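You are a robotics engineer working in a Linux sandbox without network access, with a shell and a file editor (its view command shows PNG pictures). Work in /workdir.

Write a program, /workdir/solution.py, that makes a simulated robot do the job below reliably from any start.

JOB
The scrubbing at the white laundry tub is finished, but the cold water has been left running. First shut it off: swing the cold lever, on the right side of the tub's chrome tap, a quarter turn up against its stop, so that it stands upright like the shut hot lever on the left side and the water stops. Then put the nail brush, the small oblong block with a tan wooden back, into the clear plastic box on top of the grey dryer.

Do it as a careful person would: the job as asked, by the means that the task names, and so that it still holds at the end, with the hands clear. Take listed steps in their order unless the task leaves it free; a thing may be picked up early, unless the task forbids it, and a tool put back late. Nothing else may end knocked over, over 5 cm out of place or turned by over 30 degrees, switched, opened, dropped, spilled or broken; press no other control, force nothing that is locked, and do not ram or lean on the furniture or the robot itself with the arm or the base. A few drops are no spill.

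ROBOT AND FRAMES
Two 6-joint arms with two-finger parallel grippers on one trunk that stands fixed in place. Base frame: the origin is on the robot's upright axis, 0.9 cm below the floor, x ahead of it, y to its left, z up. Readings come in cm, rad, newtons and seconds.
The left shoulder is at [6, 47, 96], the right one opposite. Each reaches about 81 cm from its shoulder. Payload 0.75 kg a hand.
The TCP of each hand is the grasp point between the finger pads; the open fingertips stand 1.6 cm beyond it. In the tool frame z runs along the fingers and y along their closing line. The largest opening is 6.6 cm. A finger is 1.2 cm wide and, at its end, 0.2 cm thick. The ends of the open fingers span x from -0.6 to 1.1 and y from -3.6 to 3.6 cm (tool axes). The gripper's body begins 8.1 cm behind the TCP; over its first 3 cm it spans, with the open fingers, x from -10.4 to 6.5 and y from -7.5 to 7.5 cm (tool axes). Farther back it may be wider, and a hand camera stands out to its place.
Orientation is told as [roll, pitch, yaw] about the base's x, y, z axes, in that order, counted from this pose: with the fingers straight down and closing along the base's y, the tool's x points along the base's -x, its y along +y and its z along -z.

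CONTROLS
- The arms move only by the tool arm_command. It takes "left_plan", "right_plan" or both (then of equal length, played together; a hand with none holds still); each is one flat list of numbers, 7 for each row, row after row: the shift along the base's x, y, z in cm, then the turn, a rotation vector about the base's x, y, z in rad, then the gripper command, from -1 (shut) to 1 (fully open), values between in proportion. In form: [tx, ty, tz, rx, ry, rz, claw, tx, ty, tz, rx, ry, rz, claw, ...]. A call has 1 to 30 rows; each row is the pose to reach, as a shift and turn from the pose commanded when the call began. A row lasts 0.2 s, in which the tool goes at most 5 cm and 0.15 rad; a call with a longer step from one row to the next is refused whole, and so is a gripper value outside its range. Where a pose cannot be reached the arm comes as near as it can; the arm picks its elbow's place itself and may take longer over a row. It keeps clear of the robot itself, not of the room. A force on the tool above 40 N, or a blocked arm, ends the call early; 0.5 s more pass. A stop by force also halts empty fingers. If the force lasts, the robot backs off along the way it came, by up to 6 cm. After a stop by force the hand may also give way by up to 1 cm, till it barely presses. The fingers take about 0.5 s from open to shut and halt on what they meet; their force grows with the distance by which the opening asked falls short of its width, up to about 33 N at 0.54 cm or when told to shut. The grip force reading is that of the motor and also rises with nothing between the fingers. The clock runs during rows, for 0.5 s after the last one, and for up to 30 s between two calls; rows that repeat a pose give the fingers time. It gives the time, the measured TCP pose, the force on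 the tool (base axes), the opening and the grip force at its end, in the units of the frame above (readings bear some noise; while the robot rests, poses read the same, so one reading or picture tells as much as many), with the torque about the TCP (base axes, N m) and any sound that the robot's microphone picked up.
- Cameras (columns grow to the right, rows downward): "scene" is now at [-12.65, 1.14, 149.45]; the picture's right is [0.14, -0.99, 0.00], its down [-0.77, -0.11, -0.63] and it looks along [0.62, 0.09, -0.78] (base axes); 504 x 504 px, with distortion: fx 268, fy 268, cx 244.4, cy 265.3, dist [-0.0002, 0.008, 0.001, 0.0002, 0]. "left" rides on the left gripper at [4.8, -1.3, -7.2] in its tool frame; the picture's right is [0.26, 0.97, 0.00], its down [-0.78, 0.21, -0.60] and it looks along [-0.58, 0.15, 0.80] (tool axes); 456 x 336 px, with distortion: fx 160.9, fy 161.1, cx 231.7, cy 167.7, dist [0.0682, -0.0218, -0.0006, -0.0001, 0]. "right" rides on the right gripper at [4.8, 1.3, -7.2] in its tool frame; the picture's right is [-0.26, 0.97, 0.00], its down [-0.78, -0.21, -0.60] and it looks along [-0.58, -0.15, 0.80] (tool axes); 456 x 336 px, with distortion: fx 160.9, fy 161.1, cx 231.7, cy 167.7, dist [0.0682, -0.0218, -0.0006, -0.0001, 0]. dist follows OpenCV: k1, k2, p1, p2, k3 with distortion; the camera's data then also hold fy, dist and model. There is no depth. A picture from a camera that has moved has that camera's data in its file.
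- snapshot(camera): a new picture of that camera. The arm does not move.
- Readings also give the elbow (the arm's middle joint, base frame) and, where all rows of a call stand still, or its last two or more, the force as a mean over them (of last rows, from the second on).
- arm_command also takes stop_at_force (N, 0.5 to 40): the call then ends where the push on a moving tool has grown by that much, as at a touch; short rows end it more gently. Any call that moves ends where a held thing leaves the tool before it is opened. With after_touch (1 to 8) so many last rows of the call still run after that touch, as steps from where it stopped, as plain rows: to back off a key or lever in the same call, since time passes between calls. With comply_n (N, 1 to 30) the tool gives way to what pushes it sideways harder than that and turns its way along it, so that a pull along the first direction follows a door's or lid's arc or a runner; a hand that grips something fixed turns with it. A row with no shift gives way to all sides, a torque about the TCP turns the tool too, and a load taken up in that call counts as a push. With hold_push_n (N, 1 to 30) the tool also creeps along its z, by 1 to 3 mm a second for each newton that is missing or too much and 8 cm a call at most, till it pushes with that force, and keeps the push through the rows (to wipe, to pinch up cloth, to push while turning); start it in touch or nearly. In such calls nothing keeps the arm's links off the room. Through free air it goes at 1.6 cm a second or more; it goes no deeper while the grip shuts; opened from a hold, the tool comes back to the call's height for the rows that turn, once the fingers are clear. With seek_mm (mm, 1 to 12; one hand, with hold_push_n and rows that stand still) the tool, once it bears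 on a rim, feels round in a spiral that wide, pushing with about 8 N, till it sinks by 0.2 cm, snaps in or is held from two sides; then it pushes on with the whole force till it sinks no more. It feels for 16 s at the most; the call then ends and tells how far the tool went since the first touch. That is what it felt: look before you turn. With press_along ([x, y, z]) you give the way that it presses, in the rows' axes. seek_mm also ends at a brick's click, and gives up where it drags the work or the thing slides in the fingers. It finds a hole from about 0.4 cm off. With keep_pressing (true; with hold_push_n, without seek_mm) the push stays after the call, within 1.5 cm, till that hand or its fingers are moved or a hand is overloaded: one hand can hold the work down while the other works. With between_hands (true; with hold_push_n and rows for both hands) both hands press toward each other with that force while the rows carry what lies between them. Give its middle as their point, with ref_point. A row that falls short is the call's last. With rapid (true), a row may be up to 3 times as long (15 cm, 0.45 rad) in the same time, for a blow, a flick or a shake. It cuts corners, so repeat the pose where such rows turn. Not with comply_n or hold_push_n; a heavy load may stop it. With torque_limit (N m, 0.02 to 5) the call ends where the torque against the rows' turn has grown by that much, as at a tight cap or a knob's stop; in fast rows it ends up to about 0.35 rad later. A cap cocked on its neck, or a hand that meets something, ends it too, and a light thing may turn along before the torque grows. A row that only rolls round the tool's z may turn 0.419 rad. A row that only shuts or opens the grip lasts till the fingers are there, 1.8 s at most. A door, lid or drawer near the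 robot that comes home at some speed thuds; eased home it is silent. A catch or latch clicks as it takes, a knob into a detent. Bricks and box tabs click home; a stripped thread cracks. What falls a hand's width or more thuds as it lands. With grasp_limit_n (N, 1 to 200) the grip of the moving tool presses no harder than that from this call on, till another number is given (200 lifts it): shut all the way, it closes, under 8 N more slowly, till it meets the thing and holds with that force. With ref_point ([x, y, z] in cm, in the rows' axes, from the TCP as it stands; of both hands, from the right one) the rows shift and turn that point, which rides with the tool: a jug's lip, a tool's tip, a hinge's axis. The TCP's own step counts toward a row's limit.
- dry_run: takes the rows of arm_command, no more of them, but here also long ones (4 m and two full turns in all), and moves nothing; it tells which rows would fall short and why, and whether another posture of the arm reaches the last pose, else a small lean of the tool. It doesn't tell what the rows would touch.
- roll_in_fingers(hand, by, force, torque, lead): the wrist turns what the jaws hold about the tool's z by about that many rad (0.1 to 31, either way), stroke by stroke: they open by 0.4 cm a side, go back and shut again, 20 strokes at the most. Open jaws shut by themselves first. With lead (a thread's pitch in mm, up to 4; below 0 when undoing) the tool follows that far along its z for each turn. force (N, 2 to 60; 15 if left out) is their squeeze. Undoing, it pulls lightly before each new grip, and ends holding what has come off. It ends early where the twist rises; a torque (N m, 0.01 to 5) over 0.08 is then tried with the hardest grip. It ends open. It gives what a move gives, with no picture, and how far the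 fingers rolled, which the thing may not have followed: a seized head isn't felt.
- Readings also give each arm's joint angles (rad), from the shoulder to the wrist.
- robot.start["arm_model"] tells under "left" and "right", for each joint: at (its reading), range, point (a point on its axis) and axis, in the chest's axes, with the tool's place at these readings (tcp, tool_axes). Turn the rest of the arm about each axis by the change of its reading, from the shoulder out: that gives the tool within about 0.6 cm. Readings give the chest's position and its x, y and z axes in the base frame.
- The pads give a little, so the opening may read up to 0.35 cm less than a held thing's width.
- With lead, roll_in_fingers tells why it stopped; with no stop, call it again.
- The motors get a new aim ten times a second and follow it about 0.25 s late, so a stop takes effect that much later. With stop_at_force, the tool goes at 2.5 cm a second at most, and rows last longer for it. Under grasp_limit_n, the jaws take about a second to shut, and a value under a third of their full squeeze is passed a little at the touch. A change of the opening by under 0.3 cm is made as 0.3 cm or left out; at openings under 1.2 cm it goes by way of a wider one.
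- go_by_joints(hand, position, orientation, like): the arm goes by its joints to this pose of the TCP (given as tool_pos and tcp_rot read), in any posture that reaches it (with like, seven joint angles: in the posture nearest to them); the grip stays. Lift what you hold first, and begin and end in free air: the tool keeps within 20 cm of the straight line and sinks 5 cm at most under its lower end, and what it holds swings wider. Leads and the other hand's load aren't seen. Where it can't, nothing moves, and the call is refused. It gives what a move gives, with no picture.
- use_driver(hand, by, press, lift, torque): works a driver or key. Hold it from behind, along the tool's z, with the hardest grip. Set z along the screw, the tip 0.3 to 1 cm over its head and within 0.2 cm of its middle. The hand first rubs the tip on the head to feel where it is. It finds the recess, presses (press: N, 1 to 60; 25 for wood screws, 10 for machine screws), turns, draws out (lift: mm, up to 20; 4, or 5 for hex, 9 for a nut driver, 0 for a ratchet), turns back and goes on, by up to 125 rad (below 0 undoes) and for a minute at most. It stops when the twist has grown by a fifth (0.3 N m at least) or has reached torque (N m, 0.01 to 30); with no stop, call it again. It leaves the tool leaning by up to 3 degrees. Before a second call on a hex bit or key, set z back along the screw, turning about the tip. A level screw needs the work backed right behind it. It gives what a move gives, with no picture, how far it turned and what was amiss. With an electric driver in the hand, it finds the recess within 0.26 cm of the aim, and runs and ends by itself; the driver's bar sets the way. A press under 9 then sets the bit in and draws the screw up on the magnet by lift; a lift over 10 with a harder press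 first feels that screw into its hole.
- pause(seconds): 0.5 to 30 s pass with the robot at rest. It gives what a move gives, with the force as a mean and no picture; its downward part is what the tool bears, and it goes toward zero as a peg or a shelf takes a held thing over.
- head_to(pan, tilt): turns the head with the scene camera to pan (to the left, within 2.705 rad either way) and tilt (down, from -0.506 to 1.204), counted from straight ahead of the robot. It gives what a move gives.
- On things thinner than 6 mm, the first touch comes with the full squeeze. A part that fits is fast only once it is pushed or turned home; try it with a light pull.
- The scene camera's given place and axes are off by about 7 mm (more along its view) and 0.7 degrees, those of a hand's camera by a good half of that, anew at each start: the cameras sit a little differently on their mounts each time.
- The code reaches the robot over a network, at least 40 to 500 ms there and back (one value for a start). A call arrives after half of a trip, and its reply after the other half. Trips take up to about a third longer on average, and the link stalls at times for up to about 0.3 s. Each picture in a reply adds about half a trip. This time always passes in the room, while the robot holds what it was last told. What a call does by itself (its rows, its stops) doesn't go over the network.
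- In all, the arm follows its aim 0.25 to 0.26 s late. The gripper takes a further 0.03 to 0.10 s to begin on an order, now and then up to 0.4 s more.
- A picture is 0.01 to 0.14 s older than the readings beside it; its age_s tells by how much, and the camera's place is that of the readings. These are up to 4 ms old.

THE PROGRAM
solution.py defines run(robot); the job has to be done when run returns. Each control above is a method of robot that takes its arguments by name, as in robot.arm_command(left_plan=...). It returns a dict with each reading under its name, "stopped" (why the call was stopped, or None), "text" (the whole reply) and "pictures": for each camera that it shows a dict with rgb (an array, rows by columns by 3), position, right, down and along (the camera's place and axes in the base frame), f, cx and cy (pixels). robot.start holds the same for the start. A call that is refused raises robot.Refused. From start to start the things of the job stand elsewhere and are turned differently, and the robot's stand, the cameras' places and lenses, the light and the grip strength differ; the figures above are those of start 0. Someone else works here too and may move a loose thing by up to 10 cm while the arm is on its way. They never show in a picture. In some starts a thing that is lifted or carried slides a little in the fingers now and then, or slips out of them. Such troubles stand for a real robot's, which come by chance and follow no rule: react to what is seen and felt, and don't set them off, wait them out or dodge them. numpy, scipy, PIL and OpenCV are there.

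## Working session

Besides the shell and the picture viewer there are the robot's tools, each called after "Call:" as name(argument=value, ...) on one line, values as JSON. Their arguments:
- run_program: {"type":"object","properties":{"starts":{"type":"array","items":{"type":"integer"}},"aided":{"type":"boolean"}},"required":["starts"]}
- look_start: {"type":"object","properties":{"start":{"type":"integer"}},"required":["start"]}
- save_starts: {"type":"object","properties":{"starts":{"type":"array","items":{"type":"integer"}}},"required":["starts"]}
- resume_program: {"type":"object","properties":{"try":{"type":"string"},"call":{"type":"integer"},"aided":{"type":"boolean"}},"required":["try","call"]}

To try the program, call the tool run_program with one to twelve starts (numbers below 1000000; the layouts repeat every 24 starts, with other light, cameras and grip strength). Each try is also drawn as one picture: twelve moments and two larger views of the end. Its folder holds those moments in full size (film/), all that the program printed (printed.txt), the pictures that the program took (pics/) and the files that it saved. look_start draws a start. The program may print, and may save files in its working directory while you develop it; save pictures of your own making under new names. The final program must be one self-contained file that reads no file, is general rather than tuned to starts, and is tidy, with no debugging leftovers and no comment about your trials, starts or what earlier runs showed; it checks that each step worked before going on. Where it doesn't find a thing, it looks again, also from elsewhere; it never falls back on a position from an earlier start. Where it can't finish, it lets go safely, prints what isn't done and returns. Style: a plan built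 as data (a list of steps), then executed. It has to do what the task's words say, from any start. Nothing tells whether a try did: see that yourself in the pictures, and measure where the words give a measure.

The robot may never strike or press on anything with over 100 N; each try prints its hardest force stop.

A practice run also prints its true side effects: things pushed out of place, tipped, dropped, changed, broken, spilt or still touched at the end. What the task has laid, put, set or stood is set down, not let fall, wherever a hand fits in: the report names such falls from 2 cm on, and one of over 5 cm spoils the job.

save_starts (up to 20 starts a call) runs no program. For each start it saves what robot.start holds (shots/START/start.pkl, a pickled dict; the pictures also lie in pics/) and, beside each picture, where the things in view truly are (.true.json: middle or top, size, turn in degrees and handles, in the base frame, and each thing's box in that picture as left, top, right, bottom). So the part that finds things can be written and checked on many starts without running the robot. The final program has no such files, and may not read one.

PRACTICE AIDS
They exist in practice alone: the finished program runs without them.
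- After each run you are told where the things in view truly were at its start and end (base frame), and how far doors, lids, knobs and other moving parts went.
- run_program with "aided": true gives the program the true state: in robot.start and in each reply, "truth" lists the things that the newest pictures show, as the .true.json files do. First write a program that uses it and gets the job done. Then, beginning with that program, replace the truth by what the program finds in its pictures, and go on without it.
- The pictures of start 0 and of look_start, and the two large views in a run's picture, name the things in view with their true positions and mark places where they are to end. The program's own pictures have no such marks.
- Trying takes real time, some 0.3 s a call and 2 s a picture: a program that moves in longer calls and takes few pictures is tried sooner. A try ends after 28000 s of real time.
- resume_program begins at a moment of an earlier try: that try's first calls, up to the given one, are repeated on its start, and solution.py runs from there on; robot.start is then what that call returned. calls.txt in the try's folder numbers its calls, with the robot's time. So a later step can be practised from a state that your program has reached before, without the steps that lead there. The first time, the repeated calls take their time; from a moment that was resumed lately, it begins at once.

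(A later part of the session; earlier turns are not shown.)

View /workdir/dev/z.png

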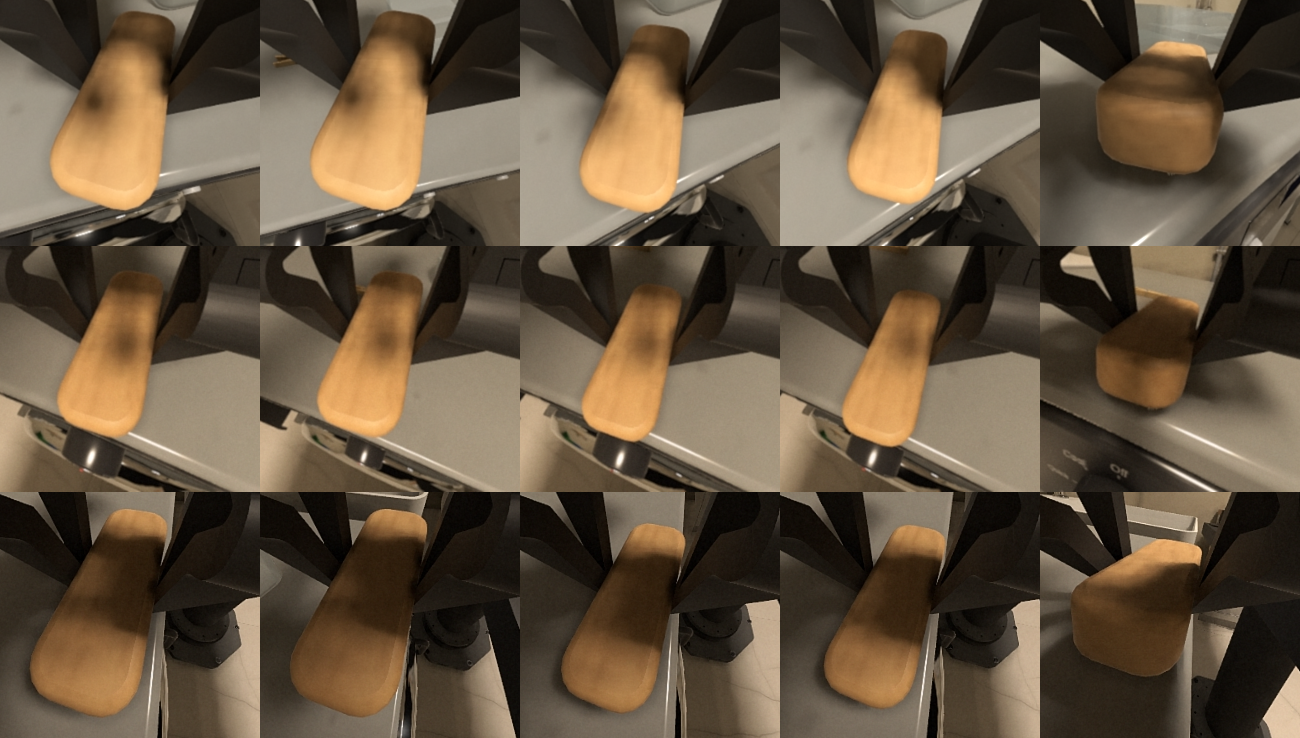

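```bash
cd /workdir; ls; ls dev runs; cat dev/lib.py dev/arm.py
```

```text
dev
pics
runs
shots
solution.py
start0
dev:
__pycache__
arm.py
cap.py
fing.py
lib.py
m0.png
m1.png
m2.png
m3.png
mont.py
plan.py
rapid.py
sh.sh
summ.py
t.py
z.png
z.py
z2.png

runs:
003_start8
004_start0
005_start0
006_start0
006_start1
007_start0
007_start2
007_start4
008_start0
008_start2
008_start4
009_start1
009_start10
009_start2
009_start4
010_start15
010_start2
010_start3
import numpy as np, pickle, os, sys, cv2
from scipy.spatial.transform import Rotation as Rot
np.set_printoptions(precision=2,suppress=True,linewidth=160)
R0=np.diag([-1.,1,-1])
def Rm(rpy): return Rot.from_euler('xyz',rpy).as_matrix()@R0
def rpy_of(R): return Rot.from_matrix(R@R0.T).as_euler('xyz')
def Rz(a): return Rot.from_euler('z',a).as_matrix()
class Cam:
    def __init__(s,p):
        s.rgb=p['rgb']; s.pos=np.array(p['position'],float)
        s.R=np.array([p['right'],p['down'],p['along']],float)
        s.K=np.array([[p['f'],0,p['cx']],[0,p.get('fy',p['f']),p['cy']],[0,0,1]]); s.dist=np.array(p.get('dist',np.zeros(5)),float)
    def proj(s,P):
        P=np.array(P,float); sh=P.shape[:-1]
        c=(P.reshape(-1,3)-s.pos)@s.R.T
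        return cv2.projectPoints(c,np.zeros(3),np.zeros(3),s.K,s.dist)[0].reshape(*sh,2)
    def ray(s,uv):
        uv=np.array(uv,float); sh=uv.shape[:-1]
        n=cv2.undistortPointsIter(uv.reshape(-1,1,2),s.K,s.dist,None,None,(3,30,1e-6)).reshape(-1,2)
        d=np.c_[n,np.ones(len(n))]@s.R
        return (d/np.linalg.norm(d,axis=1,keepdims=True)).reshape(*sh,3)
    def atz(s,uv,z):
        d=s.ray(uv); return s.pos+d*((z-s.pos[2])/d[...,2:])
class Dev:
    def __init__(s,robot):
        s.robot=robot; s.r=robot.start; s.log=[]; s.truth={}
        s.cmd={h:(np.array(s.r[h+'_tool_pos']),Rm(s.r[h+'_tcp_rot'])) for h in('left','right')}
        s.note(s.r)
    def note(s,r):
        for t in r.get('truth',[]) or []: s.truth[t['name']]=t
    def move(s,hand,p,R,g=1,step=4,fix=0,**kw):
        R=np.array(R,float)
        if R.ndim==1: R=Rm(R)
        p=np.array(p,float)
        cp,cR=s.cmd[hand]
        d=p-cp; w=Rot.from_matrix(R@cR.T).as_rotvec()
        n=int(max(np.linalg.norm(d)/step,np.linalg.norm(w)/.13))+1
        rows=[]
        for i in range(1,n+1): rows+=[*(d*i/n),*(w*i/n),g]
        rows+=rows[-7:]
        r=s.robot.arm_command(**{hand+'_plan':[float(x) for x in rows]},**kw)
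        s.r=r; s.cmd[hand]=(p,R); s.note(r)
        print(hand,p,rpy_of(R),'err',np.array(r[hand+'_tool_pos'])-p,Rot.from_matrix(Rm(r[hand+'_tcp_rot'])@R.T).as_rotvec(),'F',r[hand+'_wrist_force'],'q',np.array(r[hand+'_joint angles']),'op',r[hand+'_opening'],r['stopped'],r['clock'])
        return r
    def snap(s,cam,tag=''):
        r=s.robot.snapshot(camera=cam); s.note(r)
        s.log.append(dict(cam=cam,tag=tag,pic=r['pictures'][cam],truth=dict(s.truth),r={k:v for k,v in s.r.items() if k!='pictures'}))
        pickle.dump(s.log,open('log.pkl','wb'))
        return Cam(r['pictures'][cam])

L1,L2,L3,OFF=30.58,30.0,19.97,0.196
def Ry(a): return Rot.from_euler('y',a).as_matrix()
def Rx(a): return Rot.from_euler('x',a).as_matrix()
def SH(hand): return np.array([6,47 if hand=='left' else -47,96.])
def ik(hand,p,R,roll=0):
    "own convention: yaw, shoulder, elbow, forearm roll, wrist bend, tool roll"
    w=np.array(p)-L3*R[:,2]-SH(hand); d=np.linalg.norm(w)
    if d>=L1+L2: return None
    q1=np.arctan2(w[1],w[0])
    bend=np.arccos((d*d-L1*L1-L2*L2)/(2*L1*L2))
    up=np.arctan2(np.hypot(w[0],w[1]),w[2])-np.arctan2(L2*np.sin(bend),L1+L2*np.cos(bend))
    M=(Rz(q1)@Ry(up+bend)).T@R
    k=1 if M[0,2]*np.cos(roll)+M[1,2]*np.sin(roll)>=0 else -1
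    return np.array([q1,up-OFF,bend+OFF,np.arctan2(k*M[1,2],k*M[0,2]),k*np.arccos(M[2,2]),np.arctan2(k*M[2,1],-k*M[2,0])])
def fk(hand,q):
    A=Rz(q[0])@Ry(q[1]+OFF); B=Rz(q[0])@Ry(q[1]+q[2]); R=B@Rz(q[3])@Ry(q[4])@Rz(q[5])
    return SH(hand)+L1*A[:,2]+L2*B[:,2]+L3*R[:,2],R
from lib import *
def between(a,b,n):
    w=Rot.from_matrix(b[1]@a[1].T).as_rotvec()
    return [(a[0]+(b[0]-a[0])*t,Rot.from_rotvec(w*t).as_matrix()@a[1]) for t in np.arange(1,n+1)/n]
def gap(a,b): return np.linalg.norm(b[0]-a[0]),Rot.from_matrix(b[1]@a[1].T).magnitude()
class Rig:
    def __init__(s,robot):
        s.robot=robot; s.r=robot.start; s.log=[]; s.truth={}; s.moves=[]; s.note(s.r)
        s.f=open('dbg.txt','w')
        for c,p in robot.start.get('pictures',{}).items(): s.log.append(dict(cam=c,tag='start',pic=p,truth=dict(s.truth),r={k:v for k,v in s.r.items() if k!='pictures'}))
    def say(s,*a): print(*a,file=s.f,flush=True)
    def note(s,r):
        for t in r.get('truth',[]) or []: s.truth[t['name']]=t
    def snap(s,cam,tag=''):
        r=s.robot.snapshot(camera=cam); s.note(r)
        s.log.append(dict(cam=cam,tag=tag,pic=r['pictures'][cam],truth=dict(s.truth),r={k:v for k,v in s.r.items() if k!='pictures'}))
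        return Cam(r['pictures'][cam])
    def save(s):
        pickle.dump(s.log,open('log.pkl','wb')); pickle.dump(s.moves,open('mv.pkl','wb'))
class Arm:
    def __init__(s,rig,side):
        s.rig=rig; s.side=side; s.aim=s.pose; s.grip=1.; s.trim=np.zeros((2,6))
    @property
    def pose(s): return np.array(s.rig.r[s.side+'_tool_pos']),Rm(s.rig.r[s.side+'_tcp_rot'])
    @property
    def opening(s): return s.rig.r[s.side+'_opening']
    def jump(s,p,R):
        q=np.insert(ik(s.side,p,R)*([-1,1,1,-1,1,-1] if s.side=='left' else 1),2,0)
        s.rig.r=s.rig.robot.go_by_joints(hand=s.side,like=[float(x) for x in q],position=[float(x) for x in p],orientation=[float(x) for x in rpy_of(R)]); s.aim=(np.array(p,float),R)
    def ik(s,pose): return ik(s.side,*pose,s.rig.r[s.side+'_joint angles'][4]*(-1 if s.side=='left' else 1))
    def play(s,q):
        r=L1*np.sin(q[1]+OFF)+L2*np.sin(q[1]+q[2])
        return np.array([[-.004,.004,-.004,-.005,-.003,-.002],[.003,.00095*r,.015,.005,.006,.002]])
    def send(s,aims,grip=None,**opt):
        if grip is not None: s.grip=grip
        rows=[]; last=s.aim
        for a in aims:
            d,w=gap(last,a); rows+=between(last,a,int(max(d/4.8,w/.145))+1); last=a
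        for k in range(0,len(rows),30):
            part=rows[k:k+30]
            plan=[float(x) for p,R in part for x in (*(p-s.aim[0]),*Rot.from_matrix(R@s.aim[1].T).as_rotvec(),s.grip)]
            r=s.rig.r=s.rig.robot.arm_command(**{s.side+'_plan':plan},**opt)
            s.aim=part[-1]
            if r['stopped']:
                s.rig.say('STOP',r['stopped']); s.aim=s.pose; return False
        return True
    def follow(s,path,grip=None,learn=True,**opt):
        q0=s.ik(s.pose); slack=q0-s.ik(s.aim); way=np.full(6,-1); aims=[]; j=np.arange(6)
        for pose in path:
            q=s.ik(pose); mv=abs(q-q0)>.003
            way=np.where(mv,(q<q0).astype(int),way); q0=np.where(mv,q,q0)
            slack=np.where(way>=0,(s.play(q)+s.trim)[way,j],slack)
            aims.append(fk(s.side,q-slack))
        ok=s.send(aims+aims[-1:],grip,**opt)
        e=s.ik(s.pose)-s.ik(s.aim)
        if ok and learn:
            m=way>=0
            s.trim[way[m],j[m]]=np.clip((e-s.play(q)[way,j])[m],-.02,.02)
            s.rig.moves.append((s.side,q,way,e))
        r=s.rig.r
        s.rig.say(s.side[0],path[-1][0],'err',s.pose[0]-path[-1][0],'e',(e*1000).round().astype(int),'F',r[s.side+'_wrist_force'],'op',s.opening,'t',r['clock'])
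        return ok
    def move(s,p,R,grip=None,step=3,tol=None,**opt):
        t=(np.array(p,float),R)
        for _ in range(3):
            d,w=gap(s.pose,t)
            if not s.follow(between(s.pose,t,int(max(d/step,w/.11))+1),grip,**opt): return False
            if tol is None or gap(s.pose,t)[0]<tol: break
        return True
    def fingers(s,grip,**opt):
        s.send([s.aim]*3,grip,**opt); s.rig.say('fingers',s.opening,s.rig.r[s.side+'_grasp_force'],s.pose[0])
```

```bash
cd /workdir; cat dev/plan.py dev/rapid.py dev/cap.py dev/mont.py; cat runs/009_start1/solution.py
```

```text
from arm import *
def climb(score,start,spread,rounds=12,n=300,seed=0):
    rng=np.random.default_rng(seed); best=mean=np.array(start,float); spread=np.array(spread,float)
    for _ in range(rounds):
        X=np.vstack([best,mean+spread*rng.standard_normal((n,len(best)))]); v=score(X); o=np.argsort(-v)
        E=X[o[:n//10]]; best=X[o[0]]; spread=.35*spread+.65*np.sqrt(((E-mean)**2).mean(0)); mean=E.mean(0)
    return best,v[o[0]]
t=np.linspace(-1,1,13)
RIM=np.array([(7.3*a,5.3*s,6) for a in t for s in(-1,1)]+[(7.3*s,5.3*a,6) for a in t for s in(-1,1)])
COR=np.array([(4.5*a,1.7*b,1.7*c) for a in(-1,1) for b in(-1,1) for c in(-1,1)])
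def grip_pose(tilt,shift):
    "tool pose in the brush frame"
    tilt=np.atleast_1d(tilt)
    R=Rot.from_euler('y',-tilt[:,None]).as_matrix()@R0
    pad=np.stack([shift+0*tilt,0*tilt,0*tilt+.7],-1)
    return pad-R@[.3,0,.7],R
def place_score(X,box,yaw,gp,gR,full=False):
    B=Rot.from_euler('xyz',X[:,3:6]).as_matrix(); cor=np.einsum('nij,kj->nki',B,COR)
    c=np.c_[X[:,:2],.3+abs(X[:,2])-cor[...,2].min(1)]; cor=cor+c[:,None]
    p=c+np.einsum('nij,nj->ni',B,gp); R=B@gR
    wall=np.minimum(6.6-abs(cor[...,0]),4.6-abs(cor[...,1])).min(1)
    x,y,z=np.einsum('nji,nkj->ink',R,RIM-p[:,None]); back=1.6-z
    finger=np.max([(abs(y)-2.4-.45*back)*.9,(x-.86-.27*back)*.96,(-x-.11-.36*back)*.94,-back],0)
    cam=np.sqrt((x-5.3)**2+(y+1.4)**2+np.maximum(z+7.9,0)**2)-1.4
    body=np.max([z+8.1,abs(y)-6.5,abs(x)-3],0)
    hand=np.min([finger,cam,body],0).min(1)
    Y=Rz(yaw); pw=p@Y.T+box; Rw=Y@R
    reach=np.linalg.norm(pw-L3*Rw[:,:,2]-SH('left'),axis=1); drop=c[:,2]-2.0
    v=-np.exp(1-wall/.7)-np.exp(.3-hand/.5)-.25*np.maximum(reach-57,0)**3-.5*drop**2-.1*drop-.5*(X[:,3]**2+X[:,4]**2)
    if full: return pw[0],Rw[0],dict(wall=wall[0],hand=hand[0],reach=reach[0],drop=drop[0])
    return v
def plan(box,yaw,grip=None):
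    res=[]
    h=np.arctan2(*(box-SH('left'))[1::-1])
    for y in(yaw,yaw+np.pi):
        if np.cos(y-h)<-.1: continue
        if grip is None:
            x,v=climb(lambda X:place_score(X,box,y,*grip_pose(X[:,6],X[:,7]))-.5*(X[:,6]-.15)**2-.08*X[:,7]**2-10*np.maximum(X[:,6]-.75,0),[0,0,0,0,0,0,.3,0],[1,.6,.3,.2,.15,.2,.25,1],20)
            g=grip_pose(x[6],x[7])
        else:
            g=grip; x,v=climb(lambda X:place_score(X,box,y,np.repeat(g[0],len(X),0),g[1]),[0]*6,[1,.6,.3,.2,.15,.2],20)
        res.append((v,x,*place_score(x[None],box,y,*g,True)))
    return max(res,key=lambda r:r[0])
if __name__=='__main__':
    import json
    for s in range(24):
        t=[t for t in json.load(open(f'shots/{s}/pics/000_scene.true.json'))['things'] if t['name']=='food tub'][0]
        v,x,p,R,info=plan(np.array([*t['centre'][:2],t['foot_top_z'][0]]),np.radians(t['yaw']+90))
        print(s,'%.2f'%v,x,np.array(list(info.values())),ik('left',p,R)[3:])
from lib import *
from scipy.optimize import least_squares
from scipy.ndimage import map_coordinates
import copy
def grey(c,s=.7): return cv2.GaussianBlur(c.rgb.astype(np.float32).mean(2),(0,0),s)
def samples(segs):
    P=[];T=[];S=[]
    for a,b,pol,n in segs:
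        a=np.array(a,float);b=np.array(b,float);t=(np.arange(n)+.5)/n
        P.append(a+(b-a)*t[:,None]);T.append(np.tile((b-a)/np.linalg.norm(b-a),(n,1)));S+=[pol]*n
    return np.vstack(P),np.vstack(T),np.array(S)
def measure(g,c,P,T,S,rng,thr=1.5):
    uv=c.proj(P);t=c.proj(P+.05*T)-uv;t/=np.linalg.norm(t,axis=1,keepdims=True);n=np.c_[-t[:,1],t[:,0]]
    k=np.arange(-rng-1.5,rng+1.51,.25)
    pr=np.mean([map_coordinates(g,(uv[:,None]+k[None,:,None]*n[:,None]+j*t[:,None])[...,::-1].transpose(2,0,1),order=1,mode='nearest') for j in(-1,0,1)],0)
    d=(pr[:,8:-4]-pr[:,4:-8]); ridge=pr[:,6:-6]-(pr[:,12:]+pr[:,:-12])/2; k=k[6:-6]
    d=np.where(S[:,None]==0,abs(d),np.where(abs(S[:,None])==2,ridge*S[:,None]/2,d*S[:,None]))
    i=(d*(1-.3*abs(k)/rng)).argmax(1); ok=(d.max(1)>thr)&(uv[:,0]>2)&(uv[:,1]>2)&(uv[:,0]<g.shape[1]-3)&(uv[:,1]<g.shape[0]-3)&(((P-c.pos)@c.R[2])>1)
    return uv+k[i][:,None]*n,n,ok
def toolcam(pic,r,h):
    c=Cam(pic);R=Rm(r[h+'_tcp_rot']);p=np.array(r[h+'_tool_pos']);c.pos=R.T@(c.pos-p);c.R=c.R@R;return c
def moved(c,d):
    c=copy.copy(c);c.pos=c.pos+d[:3]
    if len(d)>3:c.R=c.R@Rot.from_rotvec(d[3:6]).as_matrix().T
    return c
import sys; sys.path.insert(0,'dev')
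from rapid import *
def fmodel(op):
    segs=[];y=op/2
    for s in(-1,1): segs+=[((-1.55,s*(y+.41),-2.4),(-.11,s*y,1.6),-s,10),((-.11,s*y,1.6),(.86,s*y,1.6),-s,4),((.86,s*(y+.29),1.6),(1.6,s*(y+1.79),-2.0),-s,10)]
    return samples(segs)
def mount(l,h):
    c=toolcam(l['pic'],l['r'],h);g=grey(c);x=np.zeros(3);m=fmodel(l['r'][h+'_opening'])
    for rng in(16,10,6,3,2):
        uv,n,ok=measure(g,moved(c,x),*m,rng,3)
        x=least_squares(lambda x:((moved(c,x).proj(m[0])-uv)*n).sum(1)*ok,x,loss='soft_l1',f_scale=.5).x
    return x
def blue(c):
    f=cv2.GaussianBlur(c.rgb.astype(np.float32),(0,0),.7); f=f/ (f.reshape(-1,3).mean(0)/f.mean())
    b=f[...,2]-f[...,0]; 
    v,u=np.unravel_index(cv2.GaussianBlur(b,(0,0),1.2).argmax(),b.shape)
    n,lab=cv2.connectedComponents((b>.45*b[v,u]).astype(np.uint8)); m=lab==lab[v,u]; vv,uu=np.nonzero(m); w=b[m]
    return np.array([uu@w,vv@w])/w.sum(),b[v,u],m.sum()
if __name__=='__main__':
  for run in sys.argv[1:]:
    L=[l for l in pickle.load(open(f'runs/{run}/log.pkl','rb')) if l['cam']=='right']
    mt=mount(L[1],'right'); print(run,'mount',mt,mount(L[0],'right'))
    t=L[1]['truth']['cold tap'];P=np.array(t['pivot']);Y=Rz(t['axis'][0])
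    V=[]
    for l in L:
        if l['tag'] in('tap','before','under','after'):
            c=toolcam(l['pic'],l['r'],'right'); uv,pk,ar=blue(c); c.pos+=mt
            R=Rm(l['r']['right_tcp_rot'])
            if pk>25: V.append((np.array(l['r']['right_tool_pos']),R@c.pos,R@c.ray(uv),l['tag'],round(pk),int(ar)))
    def res(x,V):
        D=Rot.from_rotvec(x[3:]).as_matrix(); return np.array([np.cross(x[:3]-p-D@o,D@d) for p,o,d,*_ in V])
    for name,W in(('tap',[v for v in V if v[3]=='tap']),('all',V)):
        x=least_squares(lambda x:np.r_[res(x,W).ravel(),x[3:]/.06*.1],np.r_[P,0,0,0]).x
        print(' ',name,Y.T@(x[:3]-P),np.degrees(x[3:]),np.linalg.norm(res(x,V),axis=1))
    print('  ',[v[3][0]+str(v[4:]) for v in V])
import sys,pickle,cv2,numpy as np
run,cam,cols,sc=sys.argv[1],sys.argv[2],int(sys.argv[3]),float(sys.argv[4])
L=[l for l in pickle.load(open(f'runs/{run}/log.pkl','rb')) if l['cam']==cam]
if len(sys.argv)>5: L=[L[int(i)] for i in sys.argv[5].split(',')]
ims=[cv2.resize((l['pic']['rgb'][:,:,::-1] if cam=='scene' else l['pic']['rgb'][::-1,::-1,::-1]),None,fx=sc,fy=sc,interpolation=cv2.INTER_CUBIC) for l in L]
while len(ims)%cols: ims.append(ims[0]*0)
cv2.imwrite('dev/z.png',np.vstack([np.hstack(ims[i:i+cols]) for i in range(0,len(ims),cols)]))
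import sys; sys.path.insert(0,'/workdir/dev')
from plan import *
def run(robot):
    G=Rig(robot)
    try: job(robot,G)
    finally: G.save()
def job(robot,G):
    Lf=Arm(G,'left'); A=Arm(G,'right')
    Lf.jump([22,66,113],Rm([0,0,.6])); A.jump([46,-58,106],Rm([0,-1.4,.3]))
    robot.head_to(pan=0.0,tilt=0.72)
    G.snap('scene','room'); G.snap('right','fingers')
    t=G.truth['cold tap']; P=np.array(t['pivot']); yaw=np.arcsin(t['axis'][0]); Y=Rz(yaw)
    R=Y@Rm([0,-1.33,.5]); TIP=np.array([-.11,0,1.6])
    def pose(off,R=R): return (P+Y@off-R@TIP,R)
    A.grip=-1
    for off in [(-10,-16,5),(-5,-13,5),(-3,-9,3),(-6,-6,6),(-8,-6,3)]:
        A.move(*pose(off)); G.snap('right','tap')
    A.move(*pose((-11,-7,0)));
    A.move(*pose((-10,-3,-1.9))); G.snap('right','before')
    A.move(*pose((-5.3,-1.7,-1.9)),step=1,tol=.3); G.snap('right','under')
    def at(a,lift):
        f=1-a/1.6; r=5.4-.4*f; d=.5-.8*f
        return pose([-r*np.sin(a)-d*np.cos(a),-1.7,r*np.cos(a)-d*np.sin(a)+lift*np.sin(a)],Y@Rm([0,-1.33-.15*f,.5]))
    def tell():
        G.snap('right','swing'); d=Y.T@(A.pose[0]+A.pose[1]@TIP-P)
        G.say('   tip',d,'ang',round(np.degrees(np.arctan2(-d[0],d[2]))),'true',G.truth['cold tap']['now'],[l for l in G.r['text'].split('\n') if 'sound' in l or 'hear' in l])
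    angs=np.radians(np.linspace(90,0,21))
    for k in range(4):
        A.follow([at(a,.8) for a in angs[1+5*k:6+5*k]],learn=False); tell()
    for k in range(4):
        ok=A.send([(A.aim[0]+Y@[.4,-.2,0],A.aim[1])]*2); G.say(G.r['right_wrist_force']); tell()
        if not ok: break
    A.move(*pose((-6,-5,6)),learn=False); G.snap('right','after')
    A.move(*pose((-5,-13,8))); G.snap('right','after')
    A.move([46,-58,106],Rm([0,-1.4,.3])); G.snap('scene','after')
    robot.head_to(pan=0.35,tilt=0.75); G.snap('scene','dryer')
    def box():
        t=G.truth['food tub']; return np.array([*t['centre'][:2],t['foot_top_z'][0]]),np.radians(t['yaw']+90)
    v,x,p,Rp,info=plan(*box()); G.say(x,info)
    gp,gR=grip_pose(x[6],x[7])
    def grasp():
        t=G.truth['nail brush']; c=np.array(t['centre']); y=np.radians(t['yaw']); h=np.arctan2(*(c-SH('left'))[1::-1])
        if np.cos(y-h)<0: y+=np.pi
        return c+Rz(y)@gp[0],Rz(y)@gR[0]
    up=np.array([0,0,1.])
    for h in (18,10,5):
        g,Rg=grasp(); Lf.move(g+h*up,Rg); G.snap('left','brush')
    g,Rg=grasp(); Lf.move(g,Rg,step=1,tol=.3); G.snap('left','atbrush')
    Lf.fingers(-1); G.snap('left','held')
    Lf.move(g+9*up,Rg); G.snap('left','held'); G.snap('scene','lifted')
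    for h in (10,7):
        v,x,p,Rp,info=plan(*box(),(gp,gR)); Lf.move(p+h*up,Rp,step=2); G.snap('left','overbox')
    G.snap('scene','overbox')
    v,x,p,Rp,info=plan(*box(),(gp,gR)); G.say(x,info)
    Lf.move(p+2.5*up,Rp,step=1); G.snap('left','inbox')
    Lf.move(p,Rp,step=.6); G.snap('left','inbox'); G.say(G.truth['nail brush'],G.truth['food tub'])
    Lf.fingers((Lf.opening+1.1)/3.3-1); G.snap('left','released'); G.say(G.truth['nail brush'])
    Lf.move(p+9*up,Rp,step=1.5); G.snap('left','done')
    Lf.move([25,55,112],Rm([0,0,.3])); G.snap('scene','done')
```

```bash
cd /workdir; python3 dev/mont.py 009_start10 scene 3 1.2 0,1,2,3,5,6; python3 -c "
import json
d=json.load(open('shots/10/pics/000_scene.true.json'))
for t in d['things']: print(t)
"
```

```text
{'name': 'cold tap', 'centre': [76.2, -33.7, 90.3], 'handles': [[71.8, -34.4, 90.7]], 'moves': 'turns', 'axis': [-0.02, -1.0, 0.0], 'pivot': [78.3, -31.4, 90.1], 'now': 85.0, 'shut_open': [0.0, 85.0], 'box': [306, 182, 320, 197]}
{'name': 'nail brush', 'centre': [38.8, 22.3, 85.8], 'size': [9.5, 3.6, 3.4], 'yaw': 52.0, 'tilt': 0, 'foot_top_z': [84.1, 87.5], 'box': [156, 255, 181, 276]}
{'name': 'food tub', 'centre': [70.1, 16.3, 87.1], 'size': [11.0, 15.0, 6.0], 'yaw': -175.0, 'tilt': 0, 'foot_top_z': [84.1, 90.1], 'box': [175, 191, 207, 219]}
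```

View /workdir/dev/z.png

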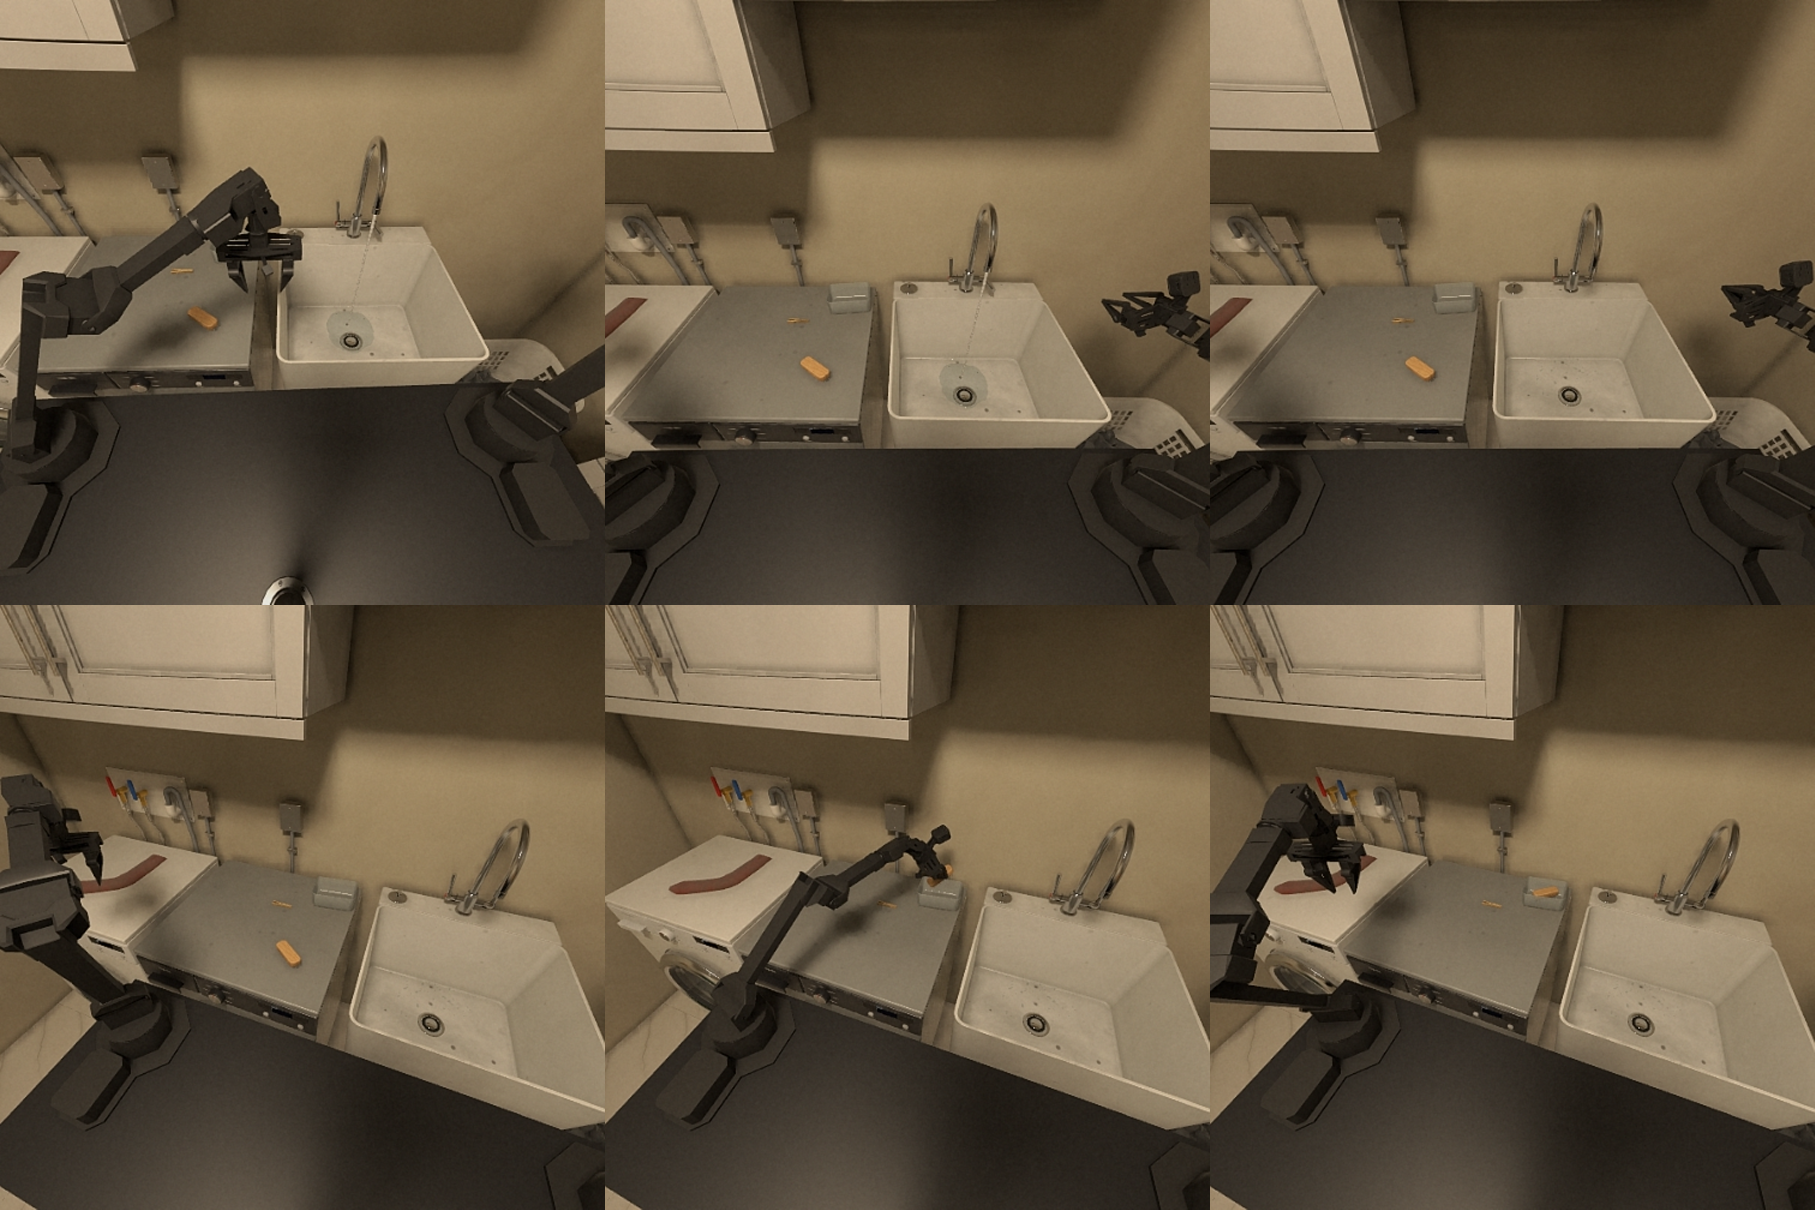

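```bash
cd /workdir; python3 -c "
import pickle
for run in ('009_start10','009_start4'):
  print([(i,l['tag']) for i,l in enumerate([l for l in pickle.load(open(f'runs/{run}/log.pkl','rb')) if l['cam']=='left'])])
"; python3 dev/mont.py 009_start10 left 4 1 1,3,5,7,8,9,11,12; cp dev/z.png dev/m0.png; python3 dev/mont.py 009_start4 left 4 1 1,3,5,7,8,9,11,12; python3 -c "
import cv2,numpy as np
cv2.imwrite('dev/z.png',np.vstack([cv2.imread('dev/m0.png'),cv2.imread('dev/z.png')]))"
```

```text
[(0, 'start'), (1, 'brush'), (2, 'brush'), (3, 'brush'), (4, 'atbrush'), (5, 'held'), (6, 'held'), (7, 'overbox'), (8, 'overbox'), (9, 'inbox'), (10, 'inbox'), (11, 'released'), (12, 'done')]
[(0, 'start'), (1, 'brush'), (2, 'brush'), (3, 'brush'), (4, 'atbrush'), (5, 'held'), (6, 'held'), (7, 'overbox'), (8, 'overbox'), (9, 'inbox'), (10, 'inbox'), (11, 'released'), (12, 'done')]
```

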